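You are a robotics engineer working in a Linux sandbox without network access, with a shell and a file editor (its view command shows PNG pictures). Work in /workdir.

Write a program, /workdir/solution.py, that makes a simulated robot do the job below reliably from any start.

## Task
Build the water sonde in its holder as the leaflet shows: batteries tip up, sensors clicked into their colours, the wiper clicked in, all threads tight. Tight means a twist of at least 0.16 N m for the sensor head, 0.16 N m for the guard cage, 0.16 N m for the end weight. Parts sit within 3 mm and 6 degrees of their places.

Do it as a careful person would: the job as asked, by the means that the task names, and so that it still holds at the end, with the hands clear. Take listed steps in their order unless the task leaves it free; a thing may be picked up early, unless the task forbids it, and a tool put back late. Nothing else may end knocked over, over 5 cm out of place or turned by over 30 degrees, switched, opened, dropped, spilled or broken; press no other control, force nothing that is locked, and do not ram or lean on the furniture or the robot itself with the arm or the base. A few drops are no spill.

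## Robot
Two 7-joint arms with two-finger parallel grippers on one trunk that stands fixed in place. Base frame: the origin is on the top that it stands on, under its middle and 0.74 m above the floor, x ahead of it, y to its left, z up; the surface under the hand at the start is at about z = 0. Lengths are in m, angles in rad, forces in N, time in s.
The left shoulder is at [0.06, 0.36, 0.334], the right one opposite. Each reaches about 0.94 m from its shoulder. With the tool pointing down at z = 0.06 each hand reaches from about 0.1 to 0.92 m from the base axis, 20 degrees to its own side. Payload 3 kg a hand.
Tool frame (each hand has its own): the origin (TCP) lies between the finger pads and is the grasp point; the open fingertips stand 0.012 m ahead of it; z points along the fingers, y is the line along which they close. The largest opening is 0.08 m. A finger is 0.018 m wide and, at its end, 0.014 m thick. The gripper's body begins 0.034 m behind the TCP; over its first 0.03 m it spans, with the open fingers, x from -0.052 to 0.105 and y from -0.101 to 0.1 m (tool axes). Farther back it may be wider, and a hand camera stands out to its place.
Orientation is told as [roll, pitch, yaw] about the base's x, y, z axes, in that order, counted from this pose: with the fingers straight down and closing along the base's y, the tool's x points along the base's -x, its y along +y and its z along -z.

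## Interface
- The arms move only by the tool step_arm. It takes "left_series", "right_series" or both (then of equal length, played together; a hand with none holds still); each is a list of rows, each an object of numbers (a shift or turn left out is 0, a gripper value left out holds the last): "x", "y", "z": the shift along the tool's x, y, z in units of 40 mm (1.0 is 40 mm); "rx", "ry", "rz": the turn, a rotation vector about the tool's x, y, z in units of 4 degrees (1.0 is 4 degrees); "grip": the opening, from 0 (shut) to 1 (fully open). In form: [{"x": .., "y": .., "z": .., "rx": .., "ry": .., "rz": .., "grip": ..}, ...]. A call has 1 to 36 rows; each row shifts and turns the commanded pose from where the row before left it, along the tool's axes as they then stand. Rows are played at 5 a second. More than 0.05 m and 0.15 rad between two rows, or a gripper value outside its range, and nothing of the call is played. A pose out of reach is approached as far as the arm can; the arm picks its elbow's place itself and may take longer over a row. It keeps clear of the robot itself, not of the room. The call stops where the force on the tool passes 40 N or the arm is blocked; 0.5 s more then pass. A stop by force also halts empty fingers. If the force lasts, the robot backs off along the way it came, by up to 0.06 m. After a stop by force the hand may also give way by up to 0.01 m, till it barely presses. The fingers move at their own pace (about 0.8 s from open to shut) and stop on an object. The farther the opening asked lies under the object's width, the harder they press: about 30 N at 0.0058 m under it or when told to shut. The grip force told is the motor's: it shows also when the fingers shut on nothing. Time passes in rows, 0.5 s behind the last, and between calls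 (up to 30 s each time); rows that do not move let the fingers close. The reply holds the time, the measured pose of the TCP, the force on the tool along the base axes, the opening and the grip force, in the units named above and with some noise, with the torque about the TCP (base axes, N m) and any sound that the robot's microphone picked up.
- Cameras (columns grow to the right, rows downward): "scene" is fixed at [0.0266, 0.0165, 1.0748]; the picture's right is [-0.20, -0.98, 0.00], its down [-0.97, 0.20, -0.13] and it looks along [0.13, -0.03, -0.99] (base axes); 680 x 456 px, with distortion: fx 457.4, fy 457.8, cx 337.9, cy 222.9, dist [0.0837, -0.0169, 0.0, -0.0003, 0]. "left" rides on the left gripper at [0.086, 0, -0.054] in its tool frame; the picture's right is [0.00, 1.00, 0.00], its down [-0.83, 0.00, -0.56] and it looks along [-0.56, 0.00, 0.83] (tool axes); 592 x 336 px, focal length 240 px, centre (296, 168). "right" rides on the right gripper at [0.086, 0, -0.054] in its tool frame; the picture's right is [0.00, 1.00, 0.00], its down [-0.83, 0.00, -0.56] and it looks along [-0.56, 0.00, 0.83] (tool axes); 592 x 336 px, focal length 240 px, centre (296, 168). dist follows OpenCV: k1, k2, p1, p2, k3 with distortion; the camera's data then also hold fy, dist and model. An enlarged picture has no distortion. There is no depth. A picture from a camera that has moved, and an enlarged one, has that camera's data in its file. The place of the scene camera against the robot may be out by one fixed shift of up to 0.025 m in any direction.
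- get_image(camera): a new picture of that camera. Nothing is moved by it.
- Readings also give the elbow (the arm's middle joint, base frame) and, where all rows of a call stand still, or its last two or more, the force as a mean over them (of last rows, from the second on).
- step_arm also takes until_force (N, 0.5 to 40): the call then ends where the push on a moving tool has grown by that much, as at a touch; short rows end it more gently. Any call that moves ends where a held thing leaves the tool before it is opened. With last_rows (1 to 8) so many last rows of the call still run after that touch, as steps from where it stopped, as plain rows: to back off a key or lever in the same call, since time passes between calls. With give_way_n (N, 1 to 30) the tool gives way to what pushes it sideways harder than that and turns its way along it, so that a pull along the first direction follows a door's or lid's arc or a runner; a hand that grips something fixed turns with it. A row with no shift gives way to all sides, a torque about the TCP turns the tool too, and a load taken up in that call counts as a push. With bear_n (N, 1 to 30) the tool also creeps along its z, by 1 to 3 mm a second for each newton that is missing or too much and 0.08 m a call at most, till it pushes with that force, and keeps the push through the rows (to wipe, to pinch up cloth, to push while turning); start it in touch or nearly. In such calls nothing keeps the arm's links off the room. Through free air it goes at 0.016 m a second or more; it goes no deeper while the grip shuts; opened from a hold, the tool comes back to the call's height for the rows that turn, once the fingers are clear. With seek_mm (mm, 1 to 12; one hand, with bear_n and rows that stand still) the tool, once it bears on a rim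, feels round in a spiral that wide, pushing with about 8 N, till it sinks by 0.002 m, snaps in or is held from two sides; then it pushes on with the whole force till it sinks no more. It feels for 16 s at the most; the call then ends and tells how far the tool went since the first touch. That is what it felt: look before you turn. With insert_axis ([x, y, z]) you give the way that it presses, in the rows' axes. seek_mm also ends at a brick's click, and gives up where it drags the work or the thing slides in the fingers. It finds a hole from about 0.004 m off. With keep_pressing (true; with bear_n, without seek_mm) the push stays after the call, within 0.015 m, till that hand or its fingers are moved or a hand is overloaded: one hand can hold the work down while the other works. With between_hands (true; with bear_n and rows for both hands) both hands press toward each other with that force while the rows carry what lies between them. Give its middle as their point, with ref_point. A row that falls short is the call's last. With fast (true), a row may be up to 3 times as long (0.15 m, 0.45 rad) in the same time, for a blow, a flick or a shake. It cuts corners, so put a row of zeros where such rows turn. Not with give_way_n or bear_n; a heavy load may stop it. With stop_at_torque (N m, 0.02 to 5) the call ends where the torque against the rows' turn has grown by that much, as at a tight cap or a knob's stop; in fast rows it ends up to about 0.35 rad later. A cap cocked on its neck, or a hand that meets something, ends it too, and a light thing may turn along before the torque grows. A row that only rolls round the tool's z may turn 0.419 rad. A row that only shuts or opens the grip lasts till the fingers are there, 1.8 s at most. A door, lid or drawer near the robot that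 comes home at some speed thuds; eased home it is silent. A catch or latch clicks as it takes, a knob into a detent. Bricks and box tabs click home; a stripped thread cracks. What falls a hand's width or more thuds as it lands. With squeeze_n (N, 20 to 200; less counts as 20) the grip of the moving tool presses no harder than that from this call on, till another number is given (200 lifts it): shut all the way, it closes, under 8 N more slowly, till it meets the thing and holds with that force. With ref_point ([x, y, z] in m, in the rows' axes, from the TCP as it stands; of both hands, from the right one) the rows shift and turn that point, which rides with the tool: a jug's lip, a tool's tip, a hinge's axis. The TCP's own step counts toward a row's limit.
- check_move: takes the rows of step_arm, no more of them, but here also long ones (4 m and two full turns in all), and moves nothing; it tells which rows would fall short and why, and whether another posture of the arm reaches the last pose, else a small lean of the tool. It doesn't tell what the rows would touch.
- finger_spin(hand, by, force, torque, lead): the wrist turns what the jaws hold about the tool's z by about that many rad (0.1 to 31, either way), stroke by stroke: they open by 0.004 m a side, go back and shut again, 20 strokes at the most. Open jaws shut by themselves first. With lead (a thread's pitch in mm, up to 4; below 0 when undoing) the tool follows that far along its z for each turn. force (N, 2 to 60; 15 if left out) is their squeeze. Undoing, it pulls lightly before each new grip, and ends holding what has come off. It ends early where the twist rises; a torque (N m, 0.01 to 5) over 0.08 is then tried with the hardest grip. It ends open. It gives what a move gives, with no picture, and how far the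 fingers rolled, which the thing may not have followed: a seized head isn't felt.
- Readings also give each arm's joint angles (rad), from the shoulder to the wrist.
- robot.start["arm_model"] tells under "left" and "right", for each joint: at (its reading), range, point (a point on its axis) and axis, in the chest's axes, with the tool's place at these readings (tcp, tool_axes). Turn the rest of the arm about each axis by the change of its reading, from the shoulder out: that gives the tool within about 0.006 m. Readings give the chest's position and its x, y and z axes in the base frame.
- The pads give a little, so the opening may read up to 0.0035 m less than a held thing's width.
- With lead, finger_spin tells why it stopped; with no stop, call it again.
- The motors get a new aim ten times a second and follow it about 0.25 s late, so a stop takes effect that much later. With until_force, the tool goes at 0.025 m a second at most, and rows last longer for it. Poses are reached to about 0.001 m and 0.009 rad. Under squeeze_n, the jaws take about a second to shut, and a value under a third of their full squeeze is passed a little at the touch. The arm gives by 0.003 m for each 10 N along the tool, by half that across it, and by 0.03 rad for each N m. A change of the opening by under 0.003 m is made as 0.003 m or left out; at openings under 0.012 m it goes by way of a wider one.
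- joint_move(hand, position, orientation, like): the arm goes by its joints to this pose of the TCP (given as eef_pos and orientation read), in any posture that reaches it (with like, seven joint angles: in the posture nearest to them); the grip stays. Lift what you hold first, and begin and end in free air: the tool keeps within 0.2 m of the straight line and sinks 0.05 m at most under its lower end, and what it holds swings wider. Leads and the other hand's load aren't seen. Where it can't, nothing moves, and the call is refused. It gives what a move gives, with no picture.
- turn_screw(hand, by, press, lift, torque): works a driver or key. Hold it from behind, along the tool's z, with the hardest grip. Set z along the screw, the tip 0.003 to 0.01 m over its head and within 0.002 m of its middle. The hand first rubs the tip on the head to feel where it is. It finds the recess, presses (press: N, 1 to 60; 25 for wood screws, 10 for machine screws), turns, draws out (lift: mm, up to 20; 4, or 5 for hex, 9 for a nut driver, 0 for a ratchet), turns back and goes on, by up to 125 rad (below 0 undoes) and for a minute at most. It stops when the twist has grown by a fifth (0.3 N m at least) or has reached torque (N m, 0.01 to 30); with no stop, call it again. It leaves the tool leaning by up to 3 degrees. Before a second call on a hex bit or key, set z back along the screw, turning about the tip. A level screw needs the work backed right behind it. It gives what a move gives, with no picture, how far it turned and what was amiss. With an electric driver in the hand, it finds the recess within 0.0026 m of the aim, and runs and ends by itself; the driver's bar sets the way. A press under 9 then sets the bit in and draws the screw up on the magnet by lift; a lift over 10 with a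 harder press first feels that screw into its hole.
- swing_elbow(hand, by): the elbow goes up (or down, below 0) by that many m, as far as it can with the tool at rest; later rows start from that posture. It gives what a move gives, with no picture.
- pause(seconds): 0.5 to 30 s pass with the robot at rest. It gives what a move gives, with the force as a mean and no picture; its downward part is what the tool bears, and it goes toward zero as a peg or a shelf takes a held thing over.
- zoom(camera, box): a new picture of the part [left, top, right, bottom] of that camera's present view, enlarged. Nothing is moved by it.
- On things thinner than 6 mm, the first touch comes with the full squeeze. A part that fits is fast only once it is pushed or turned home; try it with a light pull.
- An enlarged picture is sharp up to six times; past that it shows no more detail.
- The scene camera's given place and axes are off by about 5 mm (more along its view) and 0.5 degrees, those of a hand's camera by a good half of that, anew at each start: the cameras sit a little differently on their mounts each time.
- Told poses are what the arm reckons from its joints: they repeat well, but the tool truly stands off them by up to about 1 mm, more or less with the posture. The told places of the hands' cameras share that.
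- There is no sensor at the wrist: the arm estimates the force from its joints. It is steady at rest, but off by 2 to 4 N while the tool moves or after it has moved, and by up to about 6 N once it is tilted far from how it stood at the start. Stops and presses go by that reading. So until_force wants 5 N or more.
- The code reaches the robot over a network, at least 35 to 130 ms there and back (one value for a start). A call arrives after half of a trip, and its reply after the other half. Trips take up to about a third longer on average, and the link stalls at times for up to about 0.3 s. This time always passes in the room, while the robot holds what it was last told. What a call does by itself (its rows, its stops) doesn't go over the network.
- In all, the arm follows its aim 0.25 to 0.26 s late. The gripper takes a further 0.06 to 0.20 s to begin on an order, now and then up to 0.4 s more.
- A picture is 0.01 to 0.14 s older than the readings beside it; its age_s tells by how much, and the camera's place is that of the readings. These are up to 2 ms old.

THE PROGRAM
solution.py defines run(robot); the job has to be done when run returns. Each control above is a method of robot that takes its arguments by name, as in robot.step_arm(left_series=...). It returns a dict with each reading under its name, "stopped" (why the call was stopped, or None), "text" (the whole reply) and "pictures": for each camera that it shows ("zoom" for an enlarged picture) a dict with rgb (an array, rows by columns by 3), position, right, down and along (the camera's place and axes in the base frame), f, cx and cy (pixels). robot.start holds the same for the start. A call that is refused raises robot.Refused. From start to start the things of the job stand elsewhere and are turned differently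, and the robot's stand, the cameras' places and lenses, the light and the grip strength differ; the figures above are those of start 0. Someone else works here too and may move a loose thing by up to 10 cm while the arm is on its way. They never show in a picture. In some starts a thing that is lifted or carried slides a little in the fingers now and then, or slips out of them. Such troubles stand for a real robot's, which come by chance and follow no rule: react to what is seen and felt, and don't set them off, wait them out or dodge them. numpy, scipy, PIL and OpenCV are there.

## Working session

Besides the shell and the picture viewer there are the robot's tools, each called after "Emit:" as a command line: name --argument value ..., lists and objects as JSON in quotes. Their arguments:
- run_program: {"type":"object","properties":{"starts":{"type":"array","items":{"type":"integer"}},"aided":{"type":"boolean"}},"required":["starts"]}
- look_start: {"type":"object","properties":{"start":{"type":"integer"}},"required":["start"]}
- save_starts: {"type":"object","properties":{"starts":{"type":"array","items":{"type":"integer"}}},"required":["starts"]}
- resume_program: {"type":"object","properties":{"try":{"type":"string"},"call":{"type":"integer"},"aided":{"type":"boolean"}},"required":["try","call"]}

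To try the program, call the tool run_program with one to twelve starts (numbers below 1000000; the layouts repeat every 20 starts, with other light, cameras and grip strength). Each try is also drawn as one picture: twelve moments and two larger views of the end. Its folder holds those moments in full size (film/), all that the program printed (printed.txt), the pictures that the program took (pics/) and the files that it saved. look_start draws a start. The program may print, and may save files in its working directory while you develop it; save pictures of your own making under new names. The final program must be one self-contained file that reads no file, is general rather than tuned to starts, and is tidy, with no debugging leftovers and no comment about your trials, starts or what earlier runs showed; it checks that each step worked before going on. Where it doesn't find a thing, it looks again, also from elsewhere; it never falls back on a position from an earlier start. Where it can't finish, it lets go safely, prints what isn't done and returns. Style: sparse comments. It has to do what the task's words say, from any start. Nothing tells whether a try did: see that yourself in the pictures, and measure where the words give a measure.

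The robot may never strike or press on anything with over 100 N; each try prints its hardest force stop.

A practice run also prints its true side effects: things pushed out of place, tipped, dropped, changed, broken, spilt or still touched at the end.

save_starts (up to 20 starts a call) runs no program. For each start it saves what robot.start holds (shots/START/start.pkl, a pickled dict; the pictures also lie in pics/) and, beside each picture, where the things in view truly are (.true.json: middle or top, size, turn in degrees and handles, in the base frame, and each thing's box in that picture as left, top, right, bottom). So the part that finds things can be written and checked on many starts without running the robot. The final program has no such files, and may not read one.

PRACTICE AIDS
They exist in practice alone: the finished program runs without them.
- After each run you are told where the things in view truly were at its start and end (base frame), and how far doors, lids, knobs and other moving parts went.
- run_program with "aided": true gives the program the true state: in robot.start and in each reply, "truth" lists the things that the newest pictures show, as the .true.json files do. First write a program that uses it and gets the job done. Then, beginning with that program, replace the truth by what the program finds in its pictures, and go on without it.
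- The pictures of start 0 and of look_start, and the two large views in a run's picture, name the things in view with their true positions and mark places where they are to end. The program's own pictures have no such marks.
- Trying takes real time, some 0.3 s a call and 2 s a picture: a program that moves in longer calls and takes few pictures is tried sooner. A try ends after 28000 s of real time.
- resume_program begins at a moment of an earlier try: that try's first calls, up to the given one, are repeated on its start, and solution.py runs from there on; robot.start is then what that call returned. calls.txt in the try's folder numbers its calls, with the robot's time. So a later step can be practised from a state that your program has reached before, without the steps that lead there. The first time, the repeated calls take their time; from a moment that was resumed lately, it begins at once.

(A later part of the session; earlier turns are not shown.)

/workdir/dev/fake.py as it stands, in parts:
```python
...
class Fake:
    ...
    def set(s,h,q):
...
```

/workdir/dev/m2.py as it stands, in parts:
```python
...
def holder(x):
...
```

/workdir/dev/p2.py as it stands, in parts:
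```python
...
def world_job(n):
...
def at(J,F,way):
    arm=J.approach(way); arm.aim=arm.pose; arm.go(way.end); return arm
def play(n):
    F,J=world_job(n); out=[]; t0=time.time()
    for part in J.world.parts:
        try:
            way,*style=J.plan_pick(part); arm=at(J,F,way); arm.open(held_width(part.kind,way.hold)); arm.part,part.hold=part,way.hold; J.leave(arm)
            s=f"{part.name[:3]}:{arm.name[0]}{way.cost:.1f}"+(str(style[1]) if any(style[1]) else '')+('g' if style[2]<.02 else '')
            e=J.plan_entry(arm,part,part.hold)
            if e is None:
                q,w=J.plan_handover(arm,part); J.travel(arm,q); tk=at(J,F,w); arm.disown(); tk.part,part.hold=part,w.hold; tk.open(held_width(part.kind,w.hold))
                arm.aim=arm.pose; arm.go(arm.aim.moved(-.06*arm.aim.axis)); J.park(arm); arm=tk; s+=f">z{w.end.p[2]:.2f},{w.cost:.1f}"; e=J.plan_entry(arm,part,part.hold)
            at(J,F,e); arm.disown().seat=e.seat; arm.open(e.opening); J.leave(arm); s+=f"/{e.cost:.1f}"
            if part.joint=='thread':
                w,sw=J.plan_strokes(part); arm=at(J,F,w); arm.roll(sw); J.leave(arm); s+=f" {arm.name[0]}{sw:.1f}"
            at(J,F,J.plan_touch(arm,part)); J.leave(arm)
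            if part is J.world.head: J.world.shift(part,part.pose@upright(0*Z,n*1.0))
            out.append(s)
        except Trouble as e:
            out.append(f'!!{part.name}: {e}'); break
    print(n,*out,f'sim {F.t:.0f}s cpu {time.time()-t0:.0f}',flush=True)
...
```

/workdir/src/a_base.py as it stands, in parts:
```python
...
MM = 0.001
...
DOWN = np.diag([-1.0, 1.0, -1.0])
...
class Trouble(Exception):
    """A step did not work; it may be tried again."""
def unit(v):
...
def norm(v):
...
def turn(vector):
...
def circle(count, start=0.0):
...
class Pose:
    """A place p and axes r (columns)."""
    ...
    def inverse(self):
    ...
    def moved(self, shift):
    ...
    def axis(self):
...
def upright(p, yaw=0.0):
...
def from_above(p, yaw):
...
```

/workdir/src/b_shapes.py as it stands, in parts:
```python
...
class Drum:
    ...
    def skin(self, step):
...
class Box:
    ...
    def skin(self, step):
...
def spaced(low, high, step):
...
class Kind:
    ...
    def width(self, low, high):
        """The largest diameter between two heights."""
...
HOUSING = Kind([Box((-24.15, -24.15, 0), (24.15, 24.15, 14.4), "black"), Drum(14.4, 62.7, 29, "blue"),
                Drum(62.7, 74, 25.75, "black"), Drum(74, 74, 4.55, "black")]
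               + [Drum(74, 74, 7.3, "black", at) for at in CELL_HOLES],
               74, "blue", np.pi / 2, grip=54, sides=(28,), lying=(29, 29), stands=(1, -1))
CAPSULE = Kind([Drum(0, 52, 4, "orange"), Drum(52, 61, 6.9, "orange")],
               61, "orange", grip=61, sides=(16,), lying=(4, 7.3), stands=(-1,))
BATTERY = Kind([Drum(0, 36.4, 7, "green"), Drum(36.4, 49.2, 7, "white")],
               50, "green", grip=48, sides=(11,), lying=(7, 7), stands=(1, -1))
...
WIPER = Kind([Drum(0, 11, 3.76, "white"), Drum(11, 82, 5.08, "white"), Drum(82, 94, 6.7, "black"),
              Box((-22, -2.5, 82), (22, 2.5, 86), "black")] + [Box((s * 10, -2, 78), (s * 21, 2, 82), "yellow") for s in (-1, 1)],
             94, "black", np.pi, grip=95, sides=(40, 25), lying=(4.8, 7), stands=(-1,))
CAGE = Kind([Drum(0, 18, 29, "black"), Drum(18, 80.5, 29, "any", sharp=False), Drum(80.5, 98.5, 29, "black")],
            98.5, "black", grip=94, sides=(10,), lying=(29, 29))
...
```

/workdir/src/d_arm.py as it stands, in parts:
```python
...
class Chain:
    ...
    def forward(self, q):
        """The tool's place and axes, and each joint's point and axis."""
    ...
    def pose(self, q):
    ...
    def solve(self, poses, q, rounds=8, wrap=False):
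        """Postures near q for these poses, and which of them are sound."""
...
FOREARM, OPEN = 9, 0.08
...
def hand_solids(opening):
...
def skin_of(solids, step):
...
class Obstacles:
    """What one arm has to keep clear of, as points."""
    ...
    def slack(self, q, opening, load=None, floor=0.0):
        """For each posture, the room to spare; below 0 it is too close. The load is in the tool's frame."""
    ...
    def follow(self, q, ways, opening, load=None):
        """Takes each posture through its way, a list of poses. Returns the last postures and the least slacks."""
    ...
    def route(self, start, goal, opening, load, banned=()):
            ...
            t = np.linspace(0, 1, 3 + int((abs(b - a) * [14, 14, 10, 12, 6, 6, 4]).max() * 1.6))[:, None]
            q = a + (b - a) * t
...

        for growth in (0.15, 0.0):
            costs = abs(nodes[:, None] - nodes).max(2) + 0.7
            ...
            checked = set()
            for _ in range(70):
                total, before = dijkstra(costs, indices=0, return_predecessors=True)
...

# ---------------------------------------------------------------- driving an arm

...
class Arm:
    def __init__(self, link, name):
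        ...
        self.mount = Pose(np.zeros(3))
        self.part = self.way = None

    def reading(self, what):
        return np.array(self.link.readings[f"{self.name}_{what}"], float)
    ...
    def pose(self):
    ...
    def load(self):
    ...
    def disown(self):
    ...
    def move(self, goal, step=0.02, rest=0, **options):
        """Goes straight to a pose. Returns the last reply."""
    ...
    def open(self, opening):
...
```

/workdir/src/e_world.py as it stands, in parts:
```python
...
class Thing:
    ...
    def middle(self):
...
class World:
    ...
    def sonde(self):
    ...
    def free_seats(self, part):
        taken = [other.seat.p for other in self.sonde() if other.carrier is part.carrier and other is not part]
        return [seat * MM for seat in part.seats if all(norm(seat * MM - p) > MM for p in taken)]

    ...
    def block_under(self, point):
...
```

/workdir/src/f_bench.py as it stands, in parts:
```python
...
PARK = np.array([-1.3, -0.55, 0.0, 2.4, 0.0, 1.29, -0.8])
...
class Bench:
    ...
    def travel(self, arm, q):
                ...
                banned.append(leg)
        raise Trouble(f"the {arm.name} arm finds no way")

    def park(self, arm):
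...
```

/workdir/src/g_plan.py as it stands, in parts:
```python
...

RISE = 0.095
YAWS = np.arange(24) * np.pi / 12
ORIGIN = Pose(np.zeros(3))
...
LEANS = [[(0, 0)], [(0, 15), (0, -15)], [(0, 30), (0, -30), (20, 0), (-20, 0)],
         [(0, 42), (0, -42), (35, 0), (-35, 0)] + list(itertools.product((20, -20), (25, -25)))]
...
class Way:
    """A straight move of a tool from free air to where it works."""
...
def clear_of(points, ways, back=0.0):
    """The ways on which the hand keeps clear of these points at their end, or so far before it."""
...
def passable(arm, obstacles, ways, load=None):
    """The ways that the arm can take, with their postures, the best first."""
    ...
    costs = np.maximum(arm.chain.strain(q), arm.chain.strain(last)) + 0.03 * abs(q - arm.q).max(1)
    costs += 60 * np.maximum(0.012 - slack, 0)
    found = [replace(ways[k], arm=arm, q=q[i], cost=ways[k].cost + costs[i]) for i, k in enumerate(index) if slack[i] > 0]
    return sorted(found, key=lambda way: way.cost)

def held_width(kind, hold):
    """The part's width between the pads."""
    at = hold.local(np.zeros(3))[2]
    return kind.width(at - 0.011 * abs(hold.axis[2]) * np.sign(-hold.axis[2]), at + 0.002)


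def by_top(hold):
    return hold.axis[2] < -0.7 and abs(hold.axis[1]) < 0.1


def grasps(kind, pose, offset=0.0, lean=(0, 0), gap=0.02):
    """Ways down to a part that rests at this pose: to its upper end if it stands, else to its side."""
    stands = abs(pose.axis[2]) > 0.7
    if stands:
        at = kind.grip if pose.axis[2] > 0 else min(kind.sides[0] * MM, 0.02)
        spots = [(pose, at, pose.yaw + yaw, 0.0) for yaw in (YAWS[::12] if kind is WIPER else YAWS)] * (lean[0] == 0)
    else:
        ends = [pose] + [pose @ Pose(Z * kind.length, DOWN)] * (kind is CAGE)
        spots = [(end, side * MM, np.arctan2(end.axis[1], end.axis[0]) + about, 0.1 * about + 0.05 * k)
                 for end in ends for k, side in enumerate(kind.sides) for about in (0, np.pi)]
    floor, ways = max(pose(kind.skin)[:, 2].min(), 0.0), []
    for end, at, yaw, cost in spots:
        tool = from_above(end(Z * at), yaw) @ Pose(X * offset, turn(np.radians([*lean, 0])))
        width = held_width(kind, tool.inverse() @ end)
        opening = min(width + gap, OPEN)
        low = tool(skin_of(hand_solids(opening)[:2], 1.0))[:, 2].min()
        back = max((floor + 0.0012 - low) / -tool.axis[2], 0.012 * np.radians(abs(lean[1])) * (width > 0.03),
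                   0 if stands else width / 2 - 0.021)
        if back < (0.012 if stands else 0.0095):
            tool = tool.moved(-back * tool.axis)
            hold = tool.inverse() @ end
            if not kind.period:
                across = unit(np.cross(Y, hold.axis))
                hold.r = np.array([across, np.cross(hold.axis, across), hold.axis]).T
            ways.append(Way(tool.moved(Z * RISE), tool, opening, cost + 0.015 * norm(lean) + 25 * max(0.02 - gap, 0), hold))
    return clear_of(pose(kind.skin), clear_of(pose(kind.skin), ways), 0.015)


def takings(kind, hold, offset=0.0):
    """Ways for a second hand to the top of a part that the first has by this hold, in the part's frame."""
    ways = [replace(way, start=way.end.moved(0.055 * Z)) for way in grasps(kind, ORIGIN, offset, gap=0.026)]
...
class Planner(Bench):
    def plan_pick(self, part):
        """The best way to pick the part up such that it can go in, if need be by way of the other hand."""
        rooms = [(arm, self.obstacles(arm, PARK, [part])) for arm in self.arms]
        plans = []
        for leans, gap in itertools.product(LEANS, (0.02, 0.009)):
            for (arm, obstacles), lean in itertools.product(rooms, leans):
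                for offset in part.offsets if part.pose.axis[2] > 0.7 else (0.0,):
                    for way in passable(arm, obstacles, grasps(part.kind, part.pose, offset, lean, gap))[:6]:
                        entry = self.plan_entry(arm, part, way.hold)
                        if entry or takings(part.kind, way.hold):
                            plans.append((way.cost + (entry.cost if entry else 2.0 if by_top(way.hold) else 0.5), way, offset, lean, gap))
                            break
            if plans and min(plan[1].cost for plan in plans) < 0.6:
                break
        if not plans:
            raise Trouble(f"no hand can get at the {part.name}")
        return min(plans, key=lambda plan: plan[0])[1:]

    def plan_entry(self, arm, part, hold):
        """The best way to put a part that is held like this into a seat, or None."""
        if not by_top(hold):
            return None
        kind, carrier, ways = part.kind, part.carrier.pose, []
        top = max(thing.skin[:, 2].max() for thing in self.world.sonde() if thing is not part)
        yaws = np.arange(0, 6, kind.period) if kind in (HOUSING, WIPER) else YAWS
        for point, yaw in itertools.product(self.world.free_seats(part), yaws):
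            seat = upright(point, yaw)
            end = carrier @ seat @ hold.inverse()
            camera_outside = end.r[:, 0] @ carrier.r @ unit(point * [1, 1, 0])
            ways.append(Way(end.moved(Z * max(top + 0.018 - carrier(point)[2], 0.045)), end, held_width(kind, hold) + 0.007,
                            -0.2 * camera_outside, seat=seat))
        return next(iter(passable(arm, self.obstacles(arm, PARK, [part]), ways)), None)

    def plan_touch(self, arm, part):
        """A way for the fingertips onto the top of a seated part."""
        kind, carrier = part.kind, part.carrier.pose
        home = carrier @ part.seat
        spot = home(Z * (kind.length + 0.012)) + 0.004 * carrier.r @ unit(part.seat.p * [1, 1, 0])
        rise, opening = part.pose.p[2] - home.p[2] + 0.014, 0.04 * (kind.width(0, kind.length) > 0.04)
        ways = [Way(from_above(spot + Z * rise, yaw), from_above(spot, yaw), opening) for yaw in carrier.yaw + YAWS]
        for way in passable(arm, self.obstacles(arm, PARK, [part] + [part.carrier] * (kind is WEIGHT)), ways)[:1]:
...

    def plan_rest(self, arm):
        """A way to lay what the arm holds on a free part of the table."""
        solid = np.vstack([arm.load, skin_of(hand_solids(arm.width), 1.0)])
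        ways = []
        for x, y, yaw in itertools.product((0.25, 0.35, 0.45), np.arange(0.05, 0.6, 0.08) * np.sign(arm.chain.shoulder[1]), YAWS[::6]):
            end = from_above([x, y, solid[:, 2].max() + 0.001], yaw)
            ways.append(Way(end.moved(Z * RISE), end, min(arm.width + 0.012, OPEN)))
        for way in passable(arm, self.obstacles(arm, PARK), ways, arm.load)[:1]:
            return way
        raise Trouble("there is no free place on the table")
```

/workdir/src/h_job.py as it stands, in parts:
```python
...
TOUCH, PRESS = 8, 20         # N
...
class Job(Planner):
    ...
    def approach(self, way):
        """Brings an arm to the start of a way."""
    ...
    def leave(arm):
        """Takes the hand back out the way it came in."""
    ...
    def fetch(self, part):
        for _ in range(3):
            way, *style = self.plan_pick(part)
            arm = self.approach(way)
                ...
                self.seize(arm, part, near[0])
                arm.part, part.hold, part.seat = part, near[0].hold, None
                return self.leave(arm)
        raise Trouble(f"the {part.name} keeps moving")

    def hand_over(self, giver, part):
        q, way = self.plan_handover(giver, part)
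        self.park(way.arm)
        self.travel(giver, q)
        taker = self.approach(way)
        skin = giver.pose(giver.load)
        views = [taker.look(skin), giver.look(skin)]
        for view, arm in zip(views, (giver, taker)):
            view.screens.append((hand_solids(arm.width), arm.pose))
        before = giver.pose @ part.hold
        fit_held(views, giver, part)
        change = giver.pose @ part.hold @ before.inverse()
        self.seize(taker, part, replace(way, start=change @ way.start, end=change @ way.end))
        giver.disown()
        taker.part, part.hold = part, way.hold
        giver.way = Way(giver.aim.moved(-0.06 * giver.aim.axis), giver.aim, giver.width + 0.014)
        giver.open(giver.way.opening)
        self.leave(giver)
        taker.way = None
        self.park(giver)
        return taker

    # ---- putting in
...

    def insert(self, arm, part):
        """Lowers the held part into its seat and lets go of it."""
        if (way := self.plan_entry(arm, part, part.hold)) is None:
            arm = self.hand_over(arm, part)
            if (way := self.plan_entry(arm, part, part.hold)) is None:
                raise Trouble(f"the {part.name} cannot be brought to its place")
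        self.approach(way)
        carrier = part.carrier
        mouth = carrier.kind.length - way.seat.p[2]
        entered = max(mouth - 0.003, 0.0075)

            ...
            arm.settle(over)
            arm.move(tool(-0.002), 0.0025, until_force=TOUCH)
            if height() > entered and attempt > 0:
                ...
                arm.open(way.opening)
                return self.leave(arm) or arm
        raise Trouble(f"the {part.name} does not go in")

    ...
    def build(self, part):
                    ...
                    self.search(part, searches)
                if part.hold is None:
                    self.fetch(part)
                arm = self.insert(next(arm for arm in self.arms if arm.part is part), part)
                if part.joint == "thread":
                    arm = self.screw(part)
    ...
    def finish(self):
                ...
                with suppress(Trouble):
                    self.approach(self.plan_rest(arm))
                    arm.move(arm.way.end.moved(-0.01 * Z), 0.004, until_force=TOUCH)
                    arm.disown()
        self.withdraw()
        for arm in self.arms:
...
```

```bash
cd /workdir && python3 - <<'E'
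def sub(f,a,b):
    s=open(f).read(); assert a in s,(f,a); open(f,'w').write(s.replace(a,b,1))
sub('src/b_shapes.py','sides=(40, 25)','sides=(40, 25, 55, 70, 12)')
s=open('src/g_plan.py').read()
a=s.index('    def plan_pick'); b=s.index('    def plan_touch')
s=s[:a]+'''    def plan_pick(self, part):
        """The best way to pick the part up, and the style of that grasp.

        Best is a hold in which it can go in, then one that the other hand can take over, then any to move it elsewhere.
        """
        rooms = [(arm, self.obstacles(arm, PARK, [part])) for arm in self.arms]
        offsets = part.offsets if part.pose.axis[2] > 0.7 else (0.0,)
        movable = part.seat is None and self.world.block_under(part.middle) is None
        plans = []
        for leans, gap in itertools.product(LEANS, (0.02, 0.009)):
            for (arm, obstacles), offset, lean in itertools.product(rooms, offsets, leans):
                for way in passable(arm, obstacles, grasps(part.kind, part.pose, offset, lean, gap))[:6]:
                    if entry := self.plan_entry(arm, part, way.hold):
                        plans.append((way.cost + entry.cost, way, offset, lean, gap))
                    elif takings(part.kind, way.hold):
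                        plans.append((way.cost + 0.5, way, offset, lean, gap))
                    elif movable:
                        plans.append((way.cost + 3, way, offset, lean, gap))
                    if entry:
                        break
            if plans and min(plan[0] for plan in plans) < 1.1:
                break
        if not plans:
            raise Trouble(f"no hand can get at the {part.name}")
        return min(plans, key=lambda plan: plan[0])[1:]

    def plan_entry(self, arm, part, hold):
        """The best way to put a part that is held like this into a seat, or None. A cell may be let go early."""
        if not by_top(hold):
            return None
        kind, carrier = part.kind, part.carrier.pose
        obstacles = self.obstacles(arm, PARK, [part])
        top = max(thing.skin[:, 2].max() for thing in self.world.sonde() if thing is not part)
        yaws = np.arange(0, 6, kind.period) if kind in (HOUSING, WIPER) else YAWS
        for early in (0.0, 0.008, 0.017) if kind in (BATTERY, CAPSULE) else (0.0,):
            ways = []
            for point, yaw in itertools.product(self.world.free_seats(part), yaws):
                seat = upright(point, yaw)
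                end = carrier @ seat @ hold.inverse()
                camera_outside = end.r[:, 0] @ carrier.r @ unit(point * [1, 1, 0])
                ways.append(Way(end.moved(Z * max(top + 0.018 - carrier(point)[2], 0.045)), end.moved(Z * early),
                                held_width(kind, hold) + 0.007, 50 * early - 0.2 * camera_outside, hold, seat))
            for way in passable(arm, obstacles, ways):
                return way
        return None

'''+s[b:]
a=s.index('    def plan_rest')
s=s[:a]+'''    def plan_rest(self, arm):
        """A way to put what the arm holds down on a roomy part of the table, leaning as it does now if that can be."""
        obstacles = self.obstacles(arm, PARK)
        solid = np.vstack([arm.load, skin_of(hand_solids(arm.width), 1.0)])
        spots = np.array(list(itertools.product(spaced(0.24, 0.52, 0.04), spaced(-0.4, 0.4, 0.05), [0.02])))
        rooms = np.minimum(obstacles.all.query(spots)[0], 0.13) - 0.1 * np.maximum(abs(spots[:, 1]) - 0.2, 0)
        for axes in (arm.pose.r, DOWN):
            ways = []
            for k, yaw in itertools.product(np.argsort(-rooms)[:12], YAWS[::3]):
                r = turn(Z * yaw) @ axes
                end = Pose((spots[k] - r @ arm.load.mean(0)) * [1, 1, 0] + Z * (0.001 - (solid @ r[2]).min()), r)
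                ways.append(Way(end.moved(Z * RISE), end, min(arm.width + 0.014, OPEN), -10 * rooms[k]))
            for way in passable(arm, obstacles, ways, arm.load):
                return way
        raise Trouble("there is no free place on the table")
'''
open('src/g_plan.py','w').write(s)
sub('dev/p2.py','''            if e is None:
''','''            if e is None and not takings(part.kind,part.hold):
                w=J.plan_rest(arm); at(J,F,w); arm.disown(); arm.open(w.opening); J.leave(arm); s+=f"REST{np.round(part.middle[:2],2)}"
                way,*style=J.plan_pick(part); arm=at(J,F,way); arm.open(held_width(part.kind,way.hold)); arm.part,part.hold=part,way.hold; J.leave(arm)
                s+=f"{arm.name[0]}{way.cost:.1f}"+(str(style[1]) if any(style[1]) else ''); e=J.plan_entry(arm,part,part.hold)
            if e is None:
''')
sub('dev/p2.py','arm.disown().seat=e.seat;','arm.disown().seat=e.seat; part.pose=part.carrier.pose@e.seat;')
E
cat > /tmp/d.py <<'E'
exec(open('dev/p2.py').read().rsplit("if __name__",1)[0])
F,J=world_job(2); W=J.world
for p in W.parts[:-2]:
    p.seat=Pose(W.free_seats(p)[0]); p.pose=p.carrier.pose@p.seat
g=grasps(CAGE,W.cage.pose); print(len(g),[len(takings(CAGE,x.hold)) for x in g]); h=grasps(CAGE,ORIGIN)[0].hold
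print(J.plan_entry(J.arms[0],W.cage,h)); print(W.free_seats(W.cage))
E
python3 /tmp/d.py
```

```text
4 [24, 14, 24, 14]
None
[]
```

```bash
cd /workdir && sed -i 's/for other in self.sonde() if other.carrier is part.carrier and other is not part\]/for other in self.sonde() if other.kind is part.kind and other is not part]/' src/e_world.py && (python3 dev/p2.py 0 4 8 & python3 dev/p2.py 2 5 13; wait)
```

```text
0 bat:r0.7(0, -15)/0.1 dry:r0.0/0.0 bat:r0.0/0.5 bat:l0.1/0.5 bat:l0.0/0.5 bat:r0.1/0.5 sen:r0.9/0.0 r5.3 red:l0.6/-0.1 yel:l0.3/-0.0 gre:l0.0/-0.1 whi:l0.0/0.1 !!wiper: no hand can get at the wiper sim 263s cpu 11
2 bat:r0.1/0.0 dry:r0.3/0.0 bat:r0.0/0.5 bat:r0.0/0.5 bat:r0.1/0.5 bat:r0.5/0.9 sen:r0.5/0.0 r5.3 red:l0.5/0.2 yel:l0.3/0.3 gre:l0.0/0.1 whi:l0.0/0.2 wip:l0.9>z0.21,0.6/0.5 gua:l0.4>z0.21,0.3/0.0 r5.3 !!end weight: the end weight left the right hand sim 363s cpu 19
5 bat:r0.1/0.0 dry:l0.0/0.1 bat:l1.4(0, 42)/0.9 bat:l0.0/0.5 bat:l0.0/0.7 bat:r0.1/0.5 sen:r0.0/0.0 r5.3 red:r0.5/-0.1 yel:l0.3/0.0 gre:r0.1/-0.0 whi:r0.0/0.2 wip:r0.0>z0.22,0.5/0.5 gua:l0.2>z0.21,0.3/0.0 r5.3 end:l0.1/0.5 l5.3 sim 406s cpu 17
4 bat:r0.2/0.2 dry:l0.1/0.0 bat:l0.0/0.5 bat:l0.0/0.5 bat:l0.0/0.5 bat:r0.3/0.8 sen:l0.6/0.0 l5.3 red:l1.3(0, 30)/-0.1 yel:r0.3(0, 15)/-0.0 gre:r0.8(0, -15)/0.1 whi:l0.3(0, -15)/0.2 wip:r0.0>z0.22,0.5/0.5 gua:l0.3>z0.30,0.3/0.1 r5.3 !!end weight: the left arm finds no way sim 371s cpu 25
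8 bat:l0.1/0.0 dry:r0.1/0.0 bat:r0.0/0.5 bat:r0.0/0.5 bat:r0.2/0.5 bat:l0.5(0, 30)/0.9 sen:r0.1/0.0 r5.3 red:l0.7/-0.1 yel:l0.3/-0.0 gre:l0.2/-0.1 whi:l0.0/0.1 wip:l1.0>z0.21,0.6/0.5 gua:l0.1>z0.30,0.2/0.0 r5.3 !!end weight: the left arm finds no way sim 375s cpu 19
13 bat:l0.1/0.0 dry:r0.1/0.2 bat:r0.0/0.5 bat:l0.1/0.5 bat:r0.4(0, -15)/1.4 bat:r0.6/0.8 sen:r0.0/0.2 r5.3 red:l0.6/-0.2 yel:l0.3/0.1 gre:l0.9(0, -15)/0.2 whi:l0.0/0.1 wip:l0.5REST[0.49 0.39]l0.2>z0.21,0.6/0.5 gua:l0.1>z0.30,0.2/0.0 r5.3 end:l0.3(0, -15)/0.5 l5.3 sim 447s cpu 24
```

```bash
cd /workdir && python3 - <<'E'
s=open('src/g_plan.py').read()
a=s.index('def held_width'); b=s.index('def takings')
s=s[:a]+'''def held_width(kind, hold):
    """The part's width between the pads; 0 if they would barely meet it."""
    heights = np.arange(0, kind.length, MM / 2)
    x, _, z = hold(np.outer(heights, Z)).T
    between = heights[(abs(x) < 0.007) & (z > -0.008) & (z < 0.0095)]
    return kind.width(between[2], between[-3]) if len(between) > 5 else 0.0


def by_top(hold):
    return hold.axis[2] < -0.7 and abs(hold.axis[1]) < 0.1


def grasps(kind, pose, offset=0.0, lean=(0, 0), gap=0.02):
    """Ways down to a part that rests at this pose: to its upper end if it stands, else to its side."""
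    if abs(pose.axis[2]) > 0.7:
        at = kind.grip if pose.axis[2] > 0 else min(kind.sides[0] * MM, 0.02)
        spots = [(pose, at, pose.yaw + yaw, 0.0) for yaw in (YAWS[::12] if kind is WIPER else YAWS)] * (lean[0] == 0)
    else:
        ends = [pose] + [pose @ Pose(Z * kind.length, DOWN)] * (kind is CAGE)
        spots = [(end, side * MM, np.arctan2(end.axis[1], end.axis[0]) + about, 0.1 * about + 0.05 * k)
                 for end in ends for k, side in enumerate(kind.sides) for about in (0, np.pi)]
    skin, leaning = pose(kind.skin), Pose(X * offset, turn(np.radians([*lean, 0])))
    floor, ways = max(skin[:, 2].min(), 0.0) + 0.0012, []
    for shallow in (0.0, 0.004, 0.008):
        for end, at, yaw, cost in spots:
            tool = from_above(end(Z * at), yaw) @ leaning
            low = tool(skin_of(hand_solids(min(kind.width(at, at) + gap, OPEN))[:2], 1.0))[:, 2].min()
            tool = tool.moved(-max((floor - low) / -tool.axis[2], shallow) * tool.axis)
            hold = tool.inverse() @ end
            if not kind.period:
                across = unit(np.cross(Y, hold.axis))
                hold.r = np.array([across, np.cross(hold.axis, across), hold.axis]).T
            if width := held_width(kind, hold):
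                cost += 0.015 * norm(lean) + 25 * max(0.02 - gap, 0)
                ways.append(Way(tool.moved(Z * RISE), tool, min(width + gap, OPEN), cost, hold))
        if ways := clear_of(skin, clear_of(skin, ways), 0.015):
            break
    return ways


'''+s[b:]
open('src/g_plan.py','w').write(s)
E
cat > /tmp/d.py <<'E'
exec(open('dev/p2.py').read().rsplit("if __name__",1)[0])
_r=Obstacles.route
def route(self,start,goal,opening,load,banned=()):
    r=_r(self,start,goal,opening,load,banned)
    if r is None: print('NO WAY',start,goal,self.chain.pose(start).p,self.chain.pose(goal).p,opening,self.slack(np.array([start,goal]),opening,load)*1e3)
    return r
Obstacles.route=route
for n in sys.argv[1:]: play(int(n))
E
(python3 /tmp/d.py 0 4 & python3 /tmp/d.py 2 8; wait)
```

```text
0 bat:r0.6(0, -15)/0.1 dry:r0.0/0.0 bat:r0.0/0.5 bat:l0.1/0.5 bat:l0.0/0.5 bat:r0.1/0.5 sen:r0.9/0.0 r5.3 red:l0.6/-0.1 yel:l0.3/-0.0 gre:l0.0/-0.1 whi:l0.0/0.1 !!wiper: the right hand cannot take over the wiper sim 288s cpu 12
NO WAY [ 1.06 -0.1   0.    2.44 -0.    0.8   1.68] [ 0.93  0.45  0.54  2.13 -0.27  1.38  0.1 ] [0.29 0.05 0.24] [0.12 0.05 0.12] 0.04 [13.    7.37]
2 bat:r0.1/0.0 dry:r0.3/0.0 bat:r0.0/0.5 bat:r0.0/0.5 bat:r0.1/0.5 bat:r0.5/0.9 sen:r0.5/0.0 r5.3 red:l0.5/0.2 yel:l0.3/0.3 gre:l0.0/0.1 whi:l0.0/0.2 wip:l0.9>z0.21,0.6/0.5 gua:l0.4>z0.21,0.3/0.0 r5.3 !!end weight: the right arm finds no way sim 352s cpu 20
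NO WAY [-1.3  -0.55  0.    2.4   0.    1.29 -0.8 ] [ 1.32  0.4  -0.    2.14  0.    0.6   0.27] [0.16 0.73 0.41] [ 0.2  -0.19  0.12] 0.057999999999999996 [60.   29.43]
4 bat:r0.2/0.2 dry:l0.1/0.0 bat:l0.0/0.5 bat:l0.0/0.5 bat:l0.0/0.5 bat:r0.3/0.8 sen:l0.6/0.0 l5.3 red:l1.3(0, 30)/-0.1 yel:r0.3(0, 15)/-0.0 gre:r0.8(0, -15)/0.1 whi:l0.3(0, -15)/0.2 wip:r0.0>z0.22,0.5/0.5 gua:l0.3>z0.30,0.3/0.1 r5.3 !!end weight: the left arm finds no way sim 371s cpu 26
NO WAY [-1.3  -0.55  0.    2.4   0.    1.29 -0.8 ] [ 1.05  0.65  0.    1.7   0.    0.79 -1.05] [0.16 0.73 0.41] [ 0.4  -0.22  0.12] 0.057999999999999996 [60.   55.92]
8 bat:l0.1/0.0 dry:r0.1/0.0 bat:r0.0/0.5 bat:r0.0/0.5 bat:r0.2/0.5 bat:l0.5(0, 30)/0.9 sen:r0.1/0.0 r5.3 red:l0.7/-0.1 yel:l0.3/-0.0 gre:l0.2/-0.1 whi:l0.0/0.1 wip:l1.0>z0.21,0.6/0.5 gua:l0.1>z0.30,0.2/0.0 r5.3 !!end weight: the left arm finds no way sim 375s cpu 19
```

```bash
cd /workdir && sed -i 's/for _ in range(70):/for _ in range(400):/' src/d_arm.py && sed -i "s/out.append(f'!!{part.name}: {e}'); break/out.append(f'!!{s} {part.name}: {e}'); break/; s/def play(n):/def play(n):\n    s=''/" dev/p2.py && (python3 /tmp/d.py 0 4 & python3 /tmp/d.py 2 8; wait) | sed 's/bat.*whi//'
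```

```text
0 :l0.0/0.1 !!wip:l1.2(0, 42)REST[ 0.27 -0.41]l0.8(0, 42) wiper: the right hand cannot take over the wiper sim 288s cpu 12
NO WAY [ 1.06 -0.1   0.    2.44 -0.    0.8   1.68] [ 0.93  0.45  0.54  2.13 -0.27  1.38  0.1 ] [0.29 0.05 0.24] [0.12 0.05 0.12] 0.04 [13.    7.37]
2 :l0.0/0.2 wip:l0.9>z0.21,0.6/0.5 gua:l0.4>z0.21,0.3/0.0 r5.3 !!gua:l0.4>z0.21,0.3/0.0 r5.3 end weight: the right arm finds no way sim 352s cpu 19
NO WAY [-1.3  -0.55  0.    2.4   0.    1.29 -0.8 ] [ 1.32  0.4  -0.    2.14  0.    0.6   0.27] [0.16 0.73 0.41] [ 0.2  -0.19  0.12] 0.057999999999999996 [60.   29.43]
4 :l0.3(0, -15)/0.2 wip:r0.0>z0.22,0.5/0.5 gua:l0.3>z0.30,0.3/0.1 r5.3 !!gua:l0.3>z0.30,0.3/0.1 r5.3 end weight: the left arm finds no way sim 371s cpu 24
8 :l0.0/0.1 wip:l1.0>z0.21,0.6/0.5 gua:l0.1>z0.30,0.2/0.0 r5.3 end:l0.1/0.6 l5.3 sim 413s cpu 19
```

```bash
cd /workdir && cat > /tmp/d2.py <<'E'
exec(open('dev/p2.py').read().rsplit("if __name__",1)[0])
import inspect
src=open('src/d_arm.py').read()
a=src.index('    def route'); b=src.index('# ---------------------------------------------------------------- driving')
code='class O2(Obstacles):\n'+src[a:b].replace("        for growth in (0.15, 0.0):","        print(np.c_[chain.forward(nodes)[0],self.slack(nodes,opening,load)][:10]); print(np.array([[passable(x,y,0.15) for y in nodes] for x in nodes[[0,1,5,6,7]]])*1)\n        for growth in (0.15, 0.0):")
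exec(code)
for n,k,s,g,w in ((4,0,PARK,[1.32,0.4,0,2.14,0,0.6,0.27],.058),(2,1,[1.06,-0.1,0,2.44,0,0.8,1.68],[0.93,0.45,0.54,2.13,-0.27,1.38,0.1],.04)):
    F,J=world_job(n); W=J.world
    for p in W.parts[:-1]:
        p.seat=Pose(W.free_seats(p)[0]); p.pose=p.carrier.pose@p.seat
    O=J.obstacles(J.arms[k]); O.__class__=O2
    print(W.holder.pose.p,O.route(np.array(s),np.array(g),w,None))
E
python3 /tmp/d2.py
```

```text
[[ 0.16  0.73  0.41  0.06]
 [ 0.2  -0.19  0.12  0.03]
 [ 0.16  0.73  0.46  0.06]
 [ 0.16  0.73  0.53  0.06]
 [ 0.16  0.73  0.63  0.06]
 [ 0.2  -0.19  0.17  0.  ]
 [ 0.2  -0.19  0.24  0.  ]
 [ 0.2  -0.19  0.34  0.  ]
 [ 0.57  0.35  0.34  0.06]
 [ 0.57  0.35  0.41  0.06]]
[[1 0 1 1 1 0 0 0 1 1 1 1 1 1 1 1 1 1 1 1 0 1 0 0 0 0 0]
 [0 1 0 0 0 0 0 0 0 0 0 0 0 0 0 0 0 0 0 0 0 0 0 0 0 0 0]
 [0 0 0 0 0 0 0 0 0 0 0 0 0 0 0 0 0 0 0 0 0 0 0 0 0 0 0]
 [0 0 0 0 0 0 0 0 0 0 0 0 0 0 0 0 0 0 0 0 0 0 0 0 0 0 0]
 [0 0 0 0 0 0 0 0 0 0 0 0 0 0 0 0 0 0 0 0 0 0 0 0 0 0 0]]
[ 0.38 -0.16  0.  ] None
[[ 0.29  0.05  0.24  0.01]
 [ 0.12  0.05  0.12  0.01]
 [ 0.29  0.05  0.29  0.06]
 [ 0.29  0.05  0.36  0.06]
 [ 0.29  0.05  0.46  0.04]
 [ 0.12  0.05  0.17  0.  ]
 [ 0.12  0.05  0.24 -0.01]
 [ 0.12  0.05  0.34 -0.03]
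 [ 0.21  0.06  0.21  0.02]
 [ 0.21  0.06  0.28  0.03]]
[[1 0 1 1 1 0 0 0 0 1 0 1 1 1 1 1 1 1 1 1 1 1 1 1 1 1 1]
 [0 1 0 0 0 0 0 0 0 0 0 0 0 0 0 0 0 0 0 0 0 0 0 0 0 0 0]
 [0 0 0 0 0 0 0 0 0 0 0 0 0 0 0 0 0 0 0 0 0 0 0 0 0 0 0]
 [0 0 0 0 0 0 0 0 0 0 0 0 0 0 0 0 0 0 0 0 0 0 0 0 0 0 0]
 [0 0 0 0 0 0 0 0 0 0 0 0 0 0 0 0 0 0 0 0 0 0 0 0 0 0 0]]
[0.29 0.05 0.  ] None
```

```bash
cd /workdir && python3 - <<'E'
def sub(f,a,b):
    s=open(f).read(); assert a in s,(f,a); open(f,'w').write(s.replace(a,b,1))
s=open('src/d_arm.py').read()
a=s.index('    def route'); b=s.index('# ---------------------------------------------------------------- driving')
s=s[:a]+'''    def stops(self, start, goal, tight):
        """Postures worth passing through between these two."""
        nodes, shifts = [], [Z * rise for rise in (0.05, 0.12, 0.22)]
        shifts += [0.07 * side + Z * rise for side in circle(6) for rise in (0.03, 0.16)] * tight
        for q in (start, goal, (start + goal) / 2):
            shifted, sound = self.chain.solve([self.chain.pose(q).moved(shift) for shift in shifts], q, 10)
            nodes += list(shifted[sound])
        for first, roll in itertools.product(np.linspace(start[0], goal[0], 4), (start[6], goal[6])):
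            nodes += [np.array([first, lean, 0, bend, 0, np.pi - lean - bend, roll]) for lean, bend in ((-0.55, 2.45), (-0.1, 2.0))]
        return np.array(nodes)

    def route(self, start, goal, opening, load, banned=()):
        """Postures from start to goal between which the joints can move evenly, or None. Wide berths come first."""
        chain, both = self.chain, np.array([start, goal])
        ends, end_slacks = chain.forward(both)[0], self.slack(both, opening, load)
        solid = np.vstack([skin_of(hand_solids(opening), 1.0)] + ([] if load is None else [load]))
        floor = min([0.09] + [chain.pose(q)(solid)[:, 2].min() - 0.012 for q in both])

        def free(q, growth, berth):
            apart = np.linalg.norm(chain.forward(q)[0][:, None] - ends, axis=2)
            return self.slack(q, opening, load, floor) >= np.minimum((end_slacks + growth * apart).min(1), berth) - 0.003

        def passable(a, b, *rule):
            t = np.linspace(0, 1, 3 + int((abs(b - a) * [14, 14, 10, 12, 6, 6, 4]).max() * 1.6))[:, None]
            q = a + (b - a) * t
            p = chain.forward(q)[0]
            if np.linalg.norm(p - p[0] - (p[-1] - p[0]) * t, axis=1).max() > 0.17 or p[:, 2].min() < p[[0, -1], 2].min() - 0.04:
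                return False
            return all(free(q[k::3], *rule).all() for k in (1, 2, 0))

        for tight, rule in ((False, (0.15, 0.025)), (True, (0.08, 0.015)), (True, (0.0, 0.004))):
            nodes = self.stops(start, goal, tight)
            nodes = np.vstack([both, nodes[free(nodes, *rule)]])
            costs = abs(nodes[:, None] - nodes).max(2) + 0.7
            for a, b in banned:
                costs[np.ix_(abs(nodes - a).max(1) < 0.1, abs(nodes - b).max(1) < 0.1)] = np.inf
            checked = set()
            for _ in range(200):
                total, before = dijkstra(costs, indices=0, return_predecessors=True)
                if not np.isfinite(total[1]):
                    break
                way = [1]
                while way[0] != 0:
                    way.insert(0, before[way[0]])
                for leg in zip(way, way[1:]):
                    if leg not in checked and not passable(nodes[leg[0]], nodes[leg[1]], *rule):
                        costs[leg] = np.inf
                        break
                    checked.add(leg)
                else:
                    return list(nodes[way[1:]])
        return None


'''+s[b:]
open('src/d_arm.py','w').write(s)
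sub('src/d_arm.py','''        self.part = self.way = None
''','''        self.part = self.way = None
        self.dead_ends = []      # postures to which no route was found
''')
sub('src/f_bench.py','''        raise Trouble(f"the {arm.name} arm finds no way")''','''        arm.dead_ends.append(q)
        raise Trouble(f"the {arm.name} arm finds no way")''')
sub('src/g_plan.py','''    costs += 60 * np.maximum(0.012 - slack, 0)
''','''    costs += 60 * np.maximum(0.012 - slack, 0) + sum(2.0 * (abs(q - dead)[:, :4].max(1) < 0.3) for dead in arm.dead_ends)
''')
sub('src/g_plan.py','''        return min(plans, key=lambda plan: plan[0])[1:]

    def plan_entry''','''        cost, way, *style = min(plans, key=lambda plan: plan[0])
        return replace(way, cost=cost), style

    def plan_entry''')
sub('src/g_plan.py','plans.append((way.cost + 3, way','plans.append((way.cost + DETOUR, way')
sub('src/g_plan.py','RISE = 0.095\n','RISE, DETOUR = 0.095, 3.0\n')
s=open('src/g_plan.py').read()
a=s.index('    def plan_rest')
s=s[:a]+'''    def rests(self, arm, axes):
        """Ways to put what the arm holds down on a roomy part of the table, with the tool leaning like these axes."""
        obstacles, ways = self.obstacles(arm, PARK), []
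        solid = np.vstack([arm.part.hold(arm.part.kind.skin), skin_of(hand_solids(arm.width), 1.0)])
        spots = np.array(list(itertools.product(spaced(0.24, 0.56, 0.04), spaced(-0.45, 0.45, 0.05), [0.02])))
        shoulders = np.min([np.linalg.norm((spots - each.chain.shoulder)[:, :2], axis=1) for each in self.arms], 0)
        rooms = np.minimum(obstacles.all.query(spots)[0], 0.11) - 0.6 * np.maximum(0.35 - shoulders, 0)
        for k, yaw in itertools.product(np.argsort(-rooms)[:16], YAWS[::3]):
            r = turn(Z * yaw) @ axes
            end = Pose((spots[k] - r @ arm.load.mean(0)) * [1, 1, 0] - Z * (solid @ r[2]).min(), r)
            ways.append(Way(end.moved(Z * RISE), end.moved(Z * MM), min(arm.width + 0.014, OPEN), -10 * rooms[k]))
        return passable(arm, obstacles, ways, arm.load)

    def plan_detour(self, arm, part):
        """A way to put the held part down where a better hold can be had."""
        for way in self.rests(arm, part.pose.r @ part.hold.r.T)[:60:6]:
            with suppress(Trouble):
                if self.plan_pick(replace(part, pose=way.end.moved(-Z * MM) @ part.hold, hold=None))[0].cost < DETOUR:
                    return way
        raise Trouble(f"there is no better place for the {part.name}")
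'''
open('src/g_plan.py','w').write(s)
sub('src/h_job.py','way, *style = self.plan_pick(part)','way, style = self.plan_pick(part)')
sub('src/h_job.py','''                arm.part, part.hold, part.seat = part, near[0].hold, None
                return self.leave(arm)
        raise Trouble(f"the {part.name} keeps moving")
''','''                arm.part, part.hold, part.seat = part, near[0].hold, None
                part.pose = arm.pose @ part.hold
                return self.leave(arm)
        raise Trouble(f"the {part.name} keeps moving")

    def put_down(self, way):
        arm = self.approach(way)
        arm.move(way.end.moved(-0.004 * Z), 0.003, until_force=TOUCH - 2)
        arm.disown()
        arm.open(way.opening)
        self.leave(arm)

    def ready(self, part):
        """Gets the part into a hand in such a way that it can go in. Returns the way in."""
        for _ in range(4):
            if part.hold is None:
                self.fetch(part)
            arm = next(arm for arm in self.arms if arm.part is part)
            if way := self.plan_entry(arm, part, part.hold):
                return way
            if takings(part.kind, part.hold):
                self.hand_over(arm, part)
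            else:
                self.put_down(self.plan_detour(arm, part))
        raise Trouble(f"the {part.name} cannot be brought to its place")
''')
sub('src/h_job.py','''        self.park(giver)
        return taker
''','''        self.park(giver)
''')
sub('src/h_job.py','''    def insert(self, arm, part):
        """Lowers the held part into its seat and lets go of it."""
        if (way := self.plan_entry(arm, part, part.hold)) is None:
            arm = self.hand_over(arm, part)
            if (way := self.plan_entry(arm, part, part.hold)) is None:
                raise Trouble(f"the {part.name} cannot be brought to its place")
        self.approach(way)
        carrier = part.carrier
        mouth = carrier.kind.length - way.seat.p[2]
''','''    def insert(self, part, way):
        """Lowers the held part into its seat and lets go of it. Returns the arm."""
        arm, carrier = self.approach(way), part.carrier
        mouth = carrier.kind.length - way.seat.p[2]
        early = (way.end @ way.hold).p[2] - (carrier.pose @ way.seat).p[2]
''')
sub('src/h_job.py','arm.move(tool(-0.002), 0.0025','arm.move(tool(early - 0.002), 0.0025')
sub('src/h_job.py','''                return self.leave(arm) or arm
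''','''                self.leave(arm)
                return arm
''')
sub('src/h_job.py','''                if part.hold is None:
                    self.fetch(part)
                arm = self.insert(next(arm for arm in self.arms if arm.part is part), part)
''','''                arm = self.insert(part, self.ready(part))
''')
sub('src/h_job.py','''                    self.approach(self.plan_rest(arm))
                    arm.move(arm.way.end.moved(-0.01 * Z), 0.004, until_force=TOUCH)
                    arm.disown()
''','''                    for way in (self.rests(arm, arm.pose.r) or self.rests(arm, DOWN))[:1]:
                        self.put_down(way)
''')
sub('dev/p2.py','w=J.plan_rest(arm);','w=J.plan_detour(arm,part);')
s=open('dev/p2.py').read().replace('way,*style=','way,style='); open('dev/p2.py','w').write(s)
E
(python3 /tmp/d.py 0 4 5 & python3 /tmp/d.py 2 8 13; wait) | sed 's/bat.*whi//'
```

```text
0 :l0.2/0.1 wip:l4.2(0, 42)REST[0.41 0.44]l1.1>z0.22,0.5/0.5 !!wip:l4.2(0, 42)REST[0.41 0.44]l1.1>z0.22,0.5/0.5 guard cage: no hand can get at the guard cage sim 325s cpu 11
NO WAY [ 0.93  0.45  0.55  2.13 -0.27  1.38  0.1 ] [1.02 0.3  0.01 1.81 0.05 1.77 0.08] [0.12 0.05 0.12] [0.29 0.05 0.27] 0.0584 [ 5.19 32.3 ]
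2 :l0.2/0.2 wip:l1.4>z0.21,0.6/0.5 gua:l0.9>z0.21,0.3/0.0 r5.3 !!end:r2.0(0, 42) end weight: the right arm finds no way sim 362s cpu 16
4 :l0.6(0, -15)/0.2 wip:r0.5>z0.22,0.5/0.5 gua:l0.8>z0.30,0.3/0.1 r5.3 end:l0.7/0.5 l5.3 sim 407s cpu 21
8 :l0.2/0.1 wip:l1.5>z0.21,0.6/0.5 gua:l0.6>z0.30,0.2/0.0 r5.3 end:l0.7/0.6 l5.3 sim 413s cpu 16
5 :r0.2/0.2 wip:r0.5>z0.22,0.5/0.5 gua:l0.7>z0.21,0.3/0.0 r5.3 end:l0.7/0.5 l5.3 sim 406s cpu 14
13 :l0.2/0.1 wip:r1.3(0, 15)>z0.22,0.5/0.5 gua:l0.5>z0.30,0.2/0.0 r5.3 end:l0.9(0, -15)/0.6 l5.3 sim 424s cpu 19
```

```bash
cd /workdir && cat > /tmp/d3.py <<'E'
exec(open('dev/p2.py').read().rsplit("if __name__",1)[0])
def scan(n,name,LX,LY):
    F,J=world_job(n); W=J.world; part=getattr(W,name)
    for p in W.parts[:W.parts.index(part)]:
        p.seat=Pose(W.free_seats(p)[0]); p.pose=p.carrier.pose@p.seat
    print(n,name,part.middle*1e3,part.pose.axis)
    for a in J.arms:
        O=J.obstacles(a,PARK,[part]); print(a.name,LY)
        for lx in LX:
            row=[]
            for ly in LY:
                g=grasps(part.kind,part.pose,0,(lx,ly)); c=clear_of(O.points,g); p=passable(a,O,g)
                s=max([O.follow(w.q[None],[w.poses],w.opening)[1][0] for w in p[:10]],default=0)
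                row.append(f'{len(g)}/{len(c)}/{len(p)}'+(f'({s*1e3:.0f})' if p else ''))
            print(f'{lx:4}',*[f'{r:12}' for r in row])
scan(0,'cage',(-40,-33,-25,-15,15,25,33,40),(-45,-30,-15,0,15,30,45))
scan(2,'weight',(0,),(-22,-15,-8,0,8,15,22,30,42))
E
python3 /tmp/d3.py
```

```text
0 cage [136.68  16.98  29.  ] [-1.   -0.03  0.  ]
left (-45, -30, -15, 0, 15, 30, 45)
 -40 0/0/0        0/0/0        0/0/0        0/0/0        0/0/0        0/0/0        0/0/0       
 -33 0/0/0        0/0/0        0/0/0        0/0/0        0/0/0        0/0/0        0/0/0       
 -25 2/0/0        2/0/0        2/0/0        4/0/0        2/0/0        2/0/0        2/0/0       
 -15 2/0/0        2/0/0        2/0/0        4/0/0        2/0/0        2/0/0        2/0/0       
  15 2/0/0        2/0/0        2/0/0        4/0/0        2/1/4(1)     2/0/0        2/0/0       
  25 2/0/0        2/0/0        2/0/0        4/0/0        2/1/2(1)     2/0/0        2/0/0       
  33 0/0/0        0/0/0        0/0/0        0/0/0        0/0/0        0/0/0        0/0/0       
  40 0/0/0        0/0/0        0/0/0        0/0/0        0/0/0        0/0/0        0/0/0       
right (-45, -30, -15, 0, 15, 30, 45)
 -40 0/0/0        0/0/0        0/0/0        0/0/0        0/0/0        0/0/0        0/0/0       
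 -33 0/0/0        0/0/0        0/0/0        0/0/0        0/0/0        0/0/0        0/0/0       
 -25 2/0/0        2/0/0        2/0/0        4/0/0        2/0/0        2/0/0        2/0/0       
 -15 2/0/0        2/0/0        2/0/0        4/0/0        2/0/0        2/0/0        2/0/0       
  15 2/0/0        2/0/0        2/0/0        4/0/0        2/1/1(1)     2/0/0        2/0/0       
  25 2/0/0        2/0/0        2/0/0        4/0/0        2/1/1(1)     2/0/0        2/0/0       
  33 0/0/0        0/0/0        0/0/0        0/0/0        0/0/0        0/0/0        0/0/0       
  40 0/0/0        0/0/0        0/0/0        0/0/0        0/0/0        0/0/0        0/0/0       
2 weight [118.47  48.75  10.  ] [0. 0. 1.]
left (-22, -15, -8, 0, 8, 15, 22, 30, 42)
   0 24/4/4(5)    24/4/0       24/1/0       24/0/0       24/0/0       24/0/0       24/0/0       24/0/0       24/1/0      
right (-22, -15, -8, 0, 8, 15, 22, 30, 42)
   0 24/4/2(3)    24/4/0       24/1/0       24/0/0       24/0/0       24/0/0       24/0/0       24/0/0       24/1/2(3)   
```

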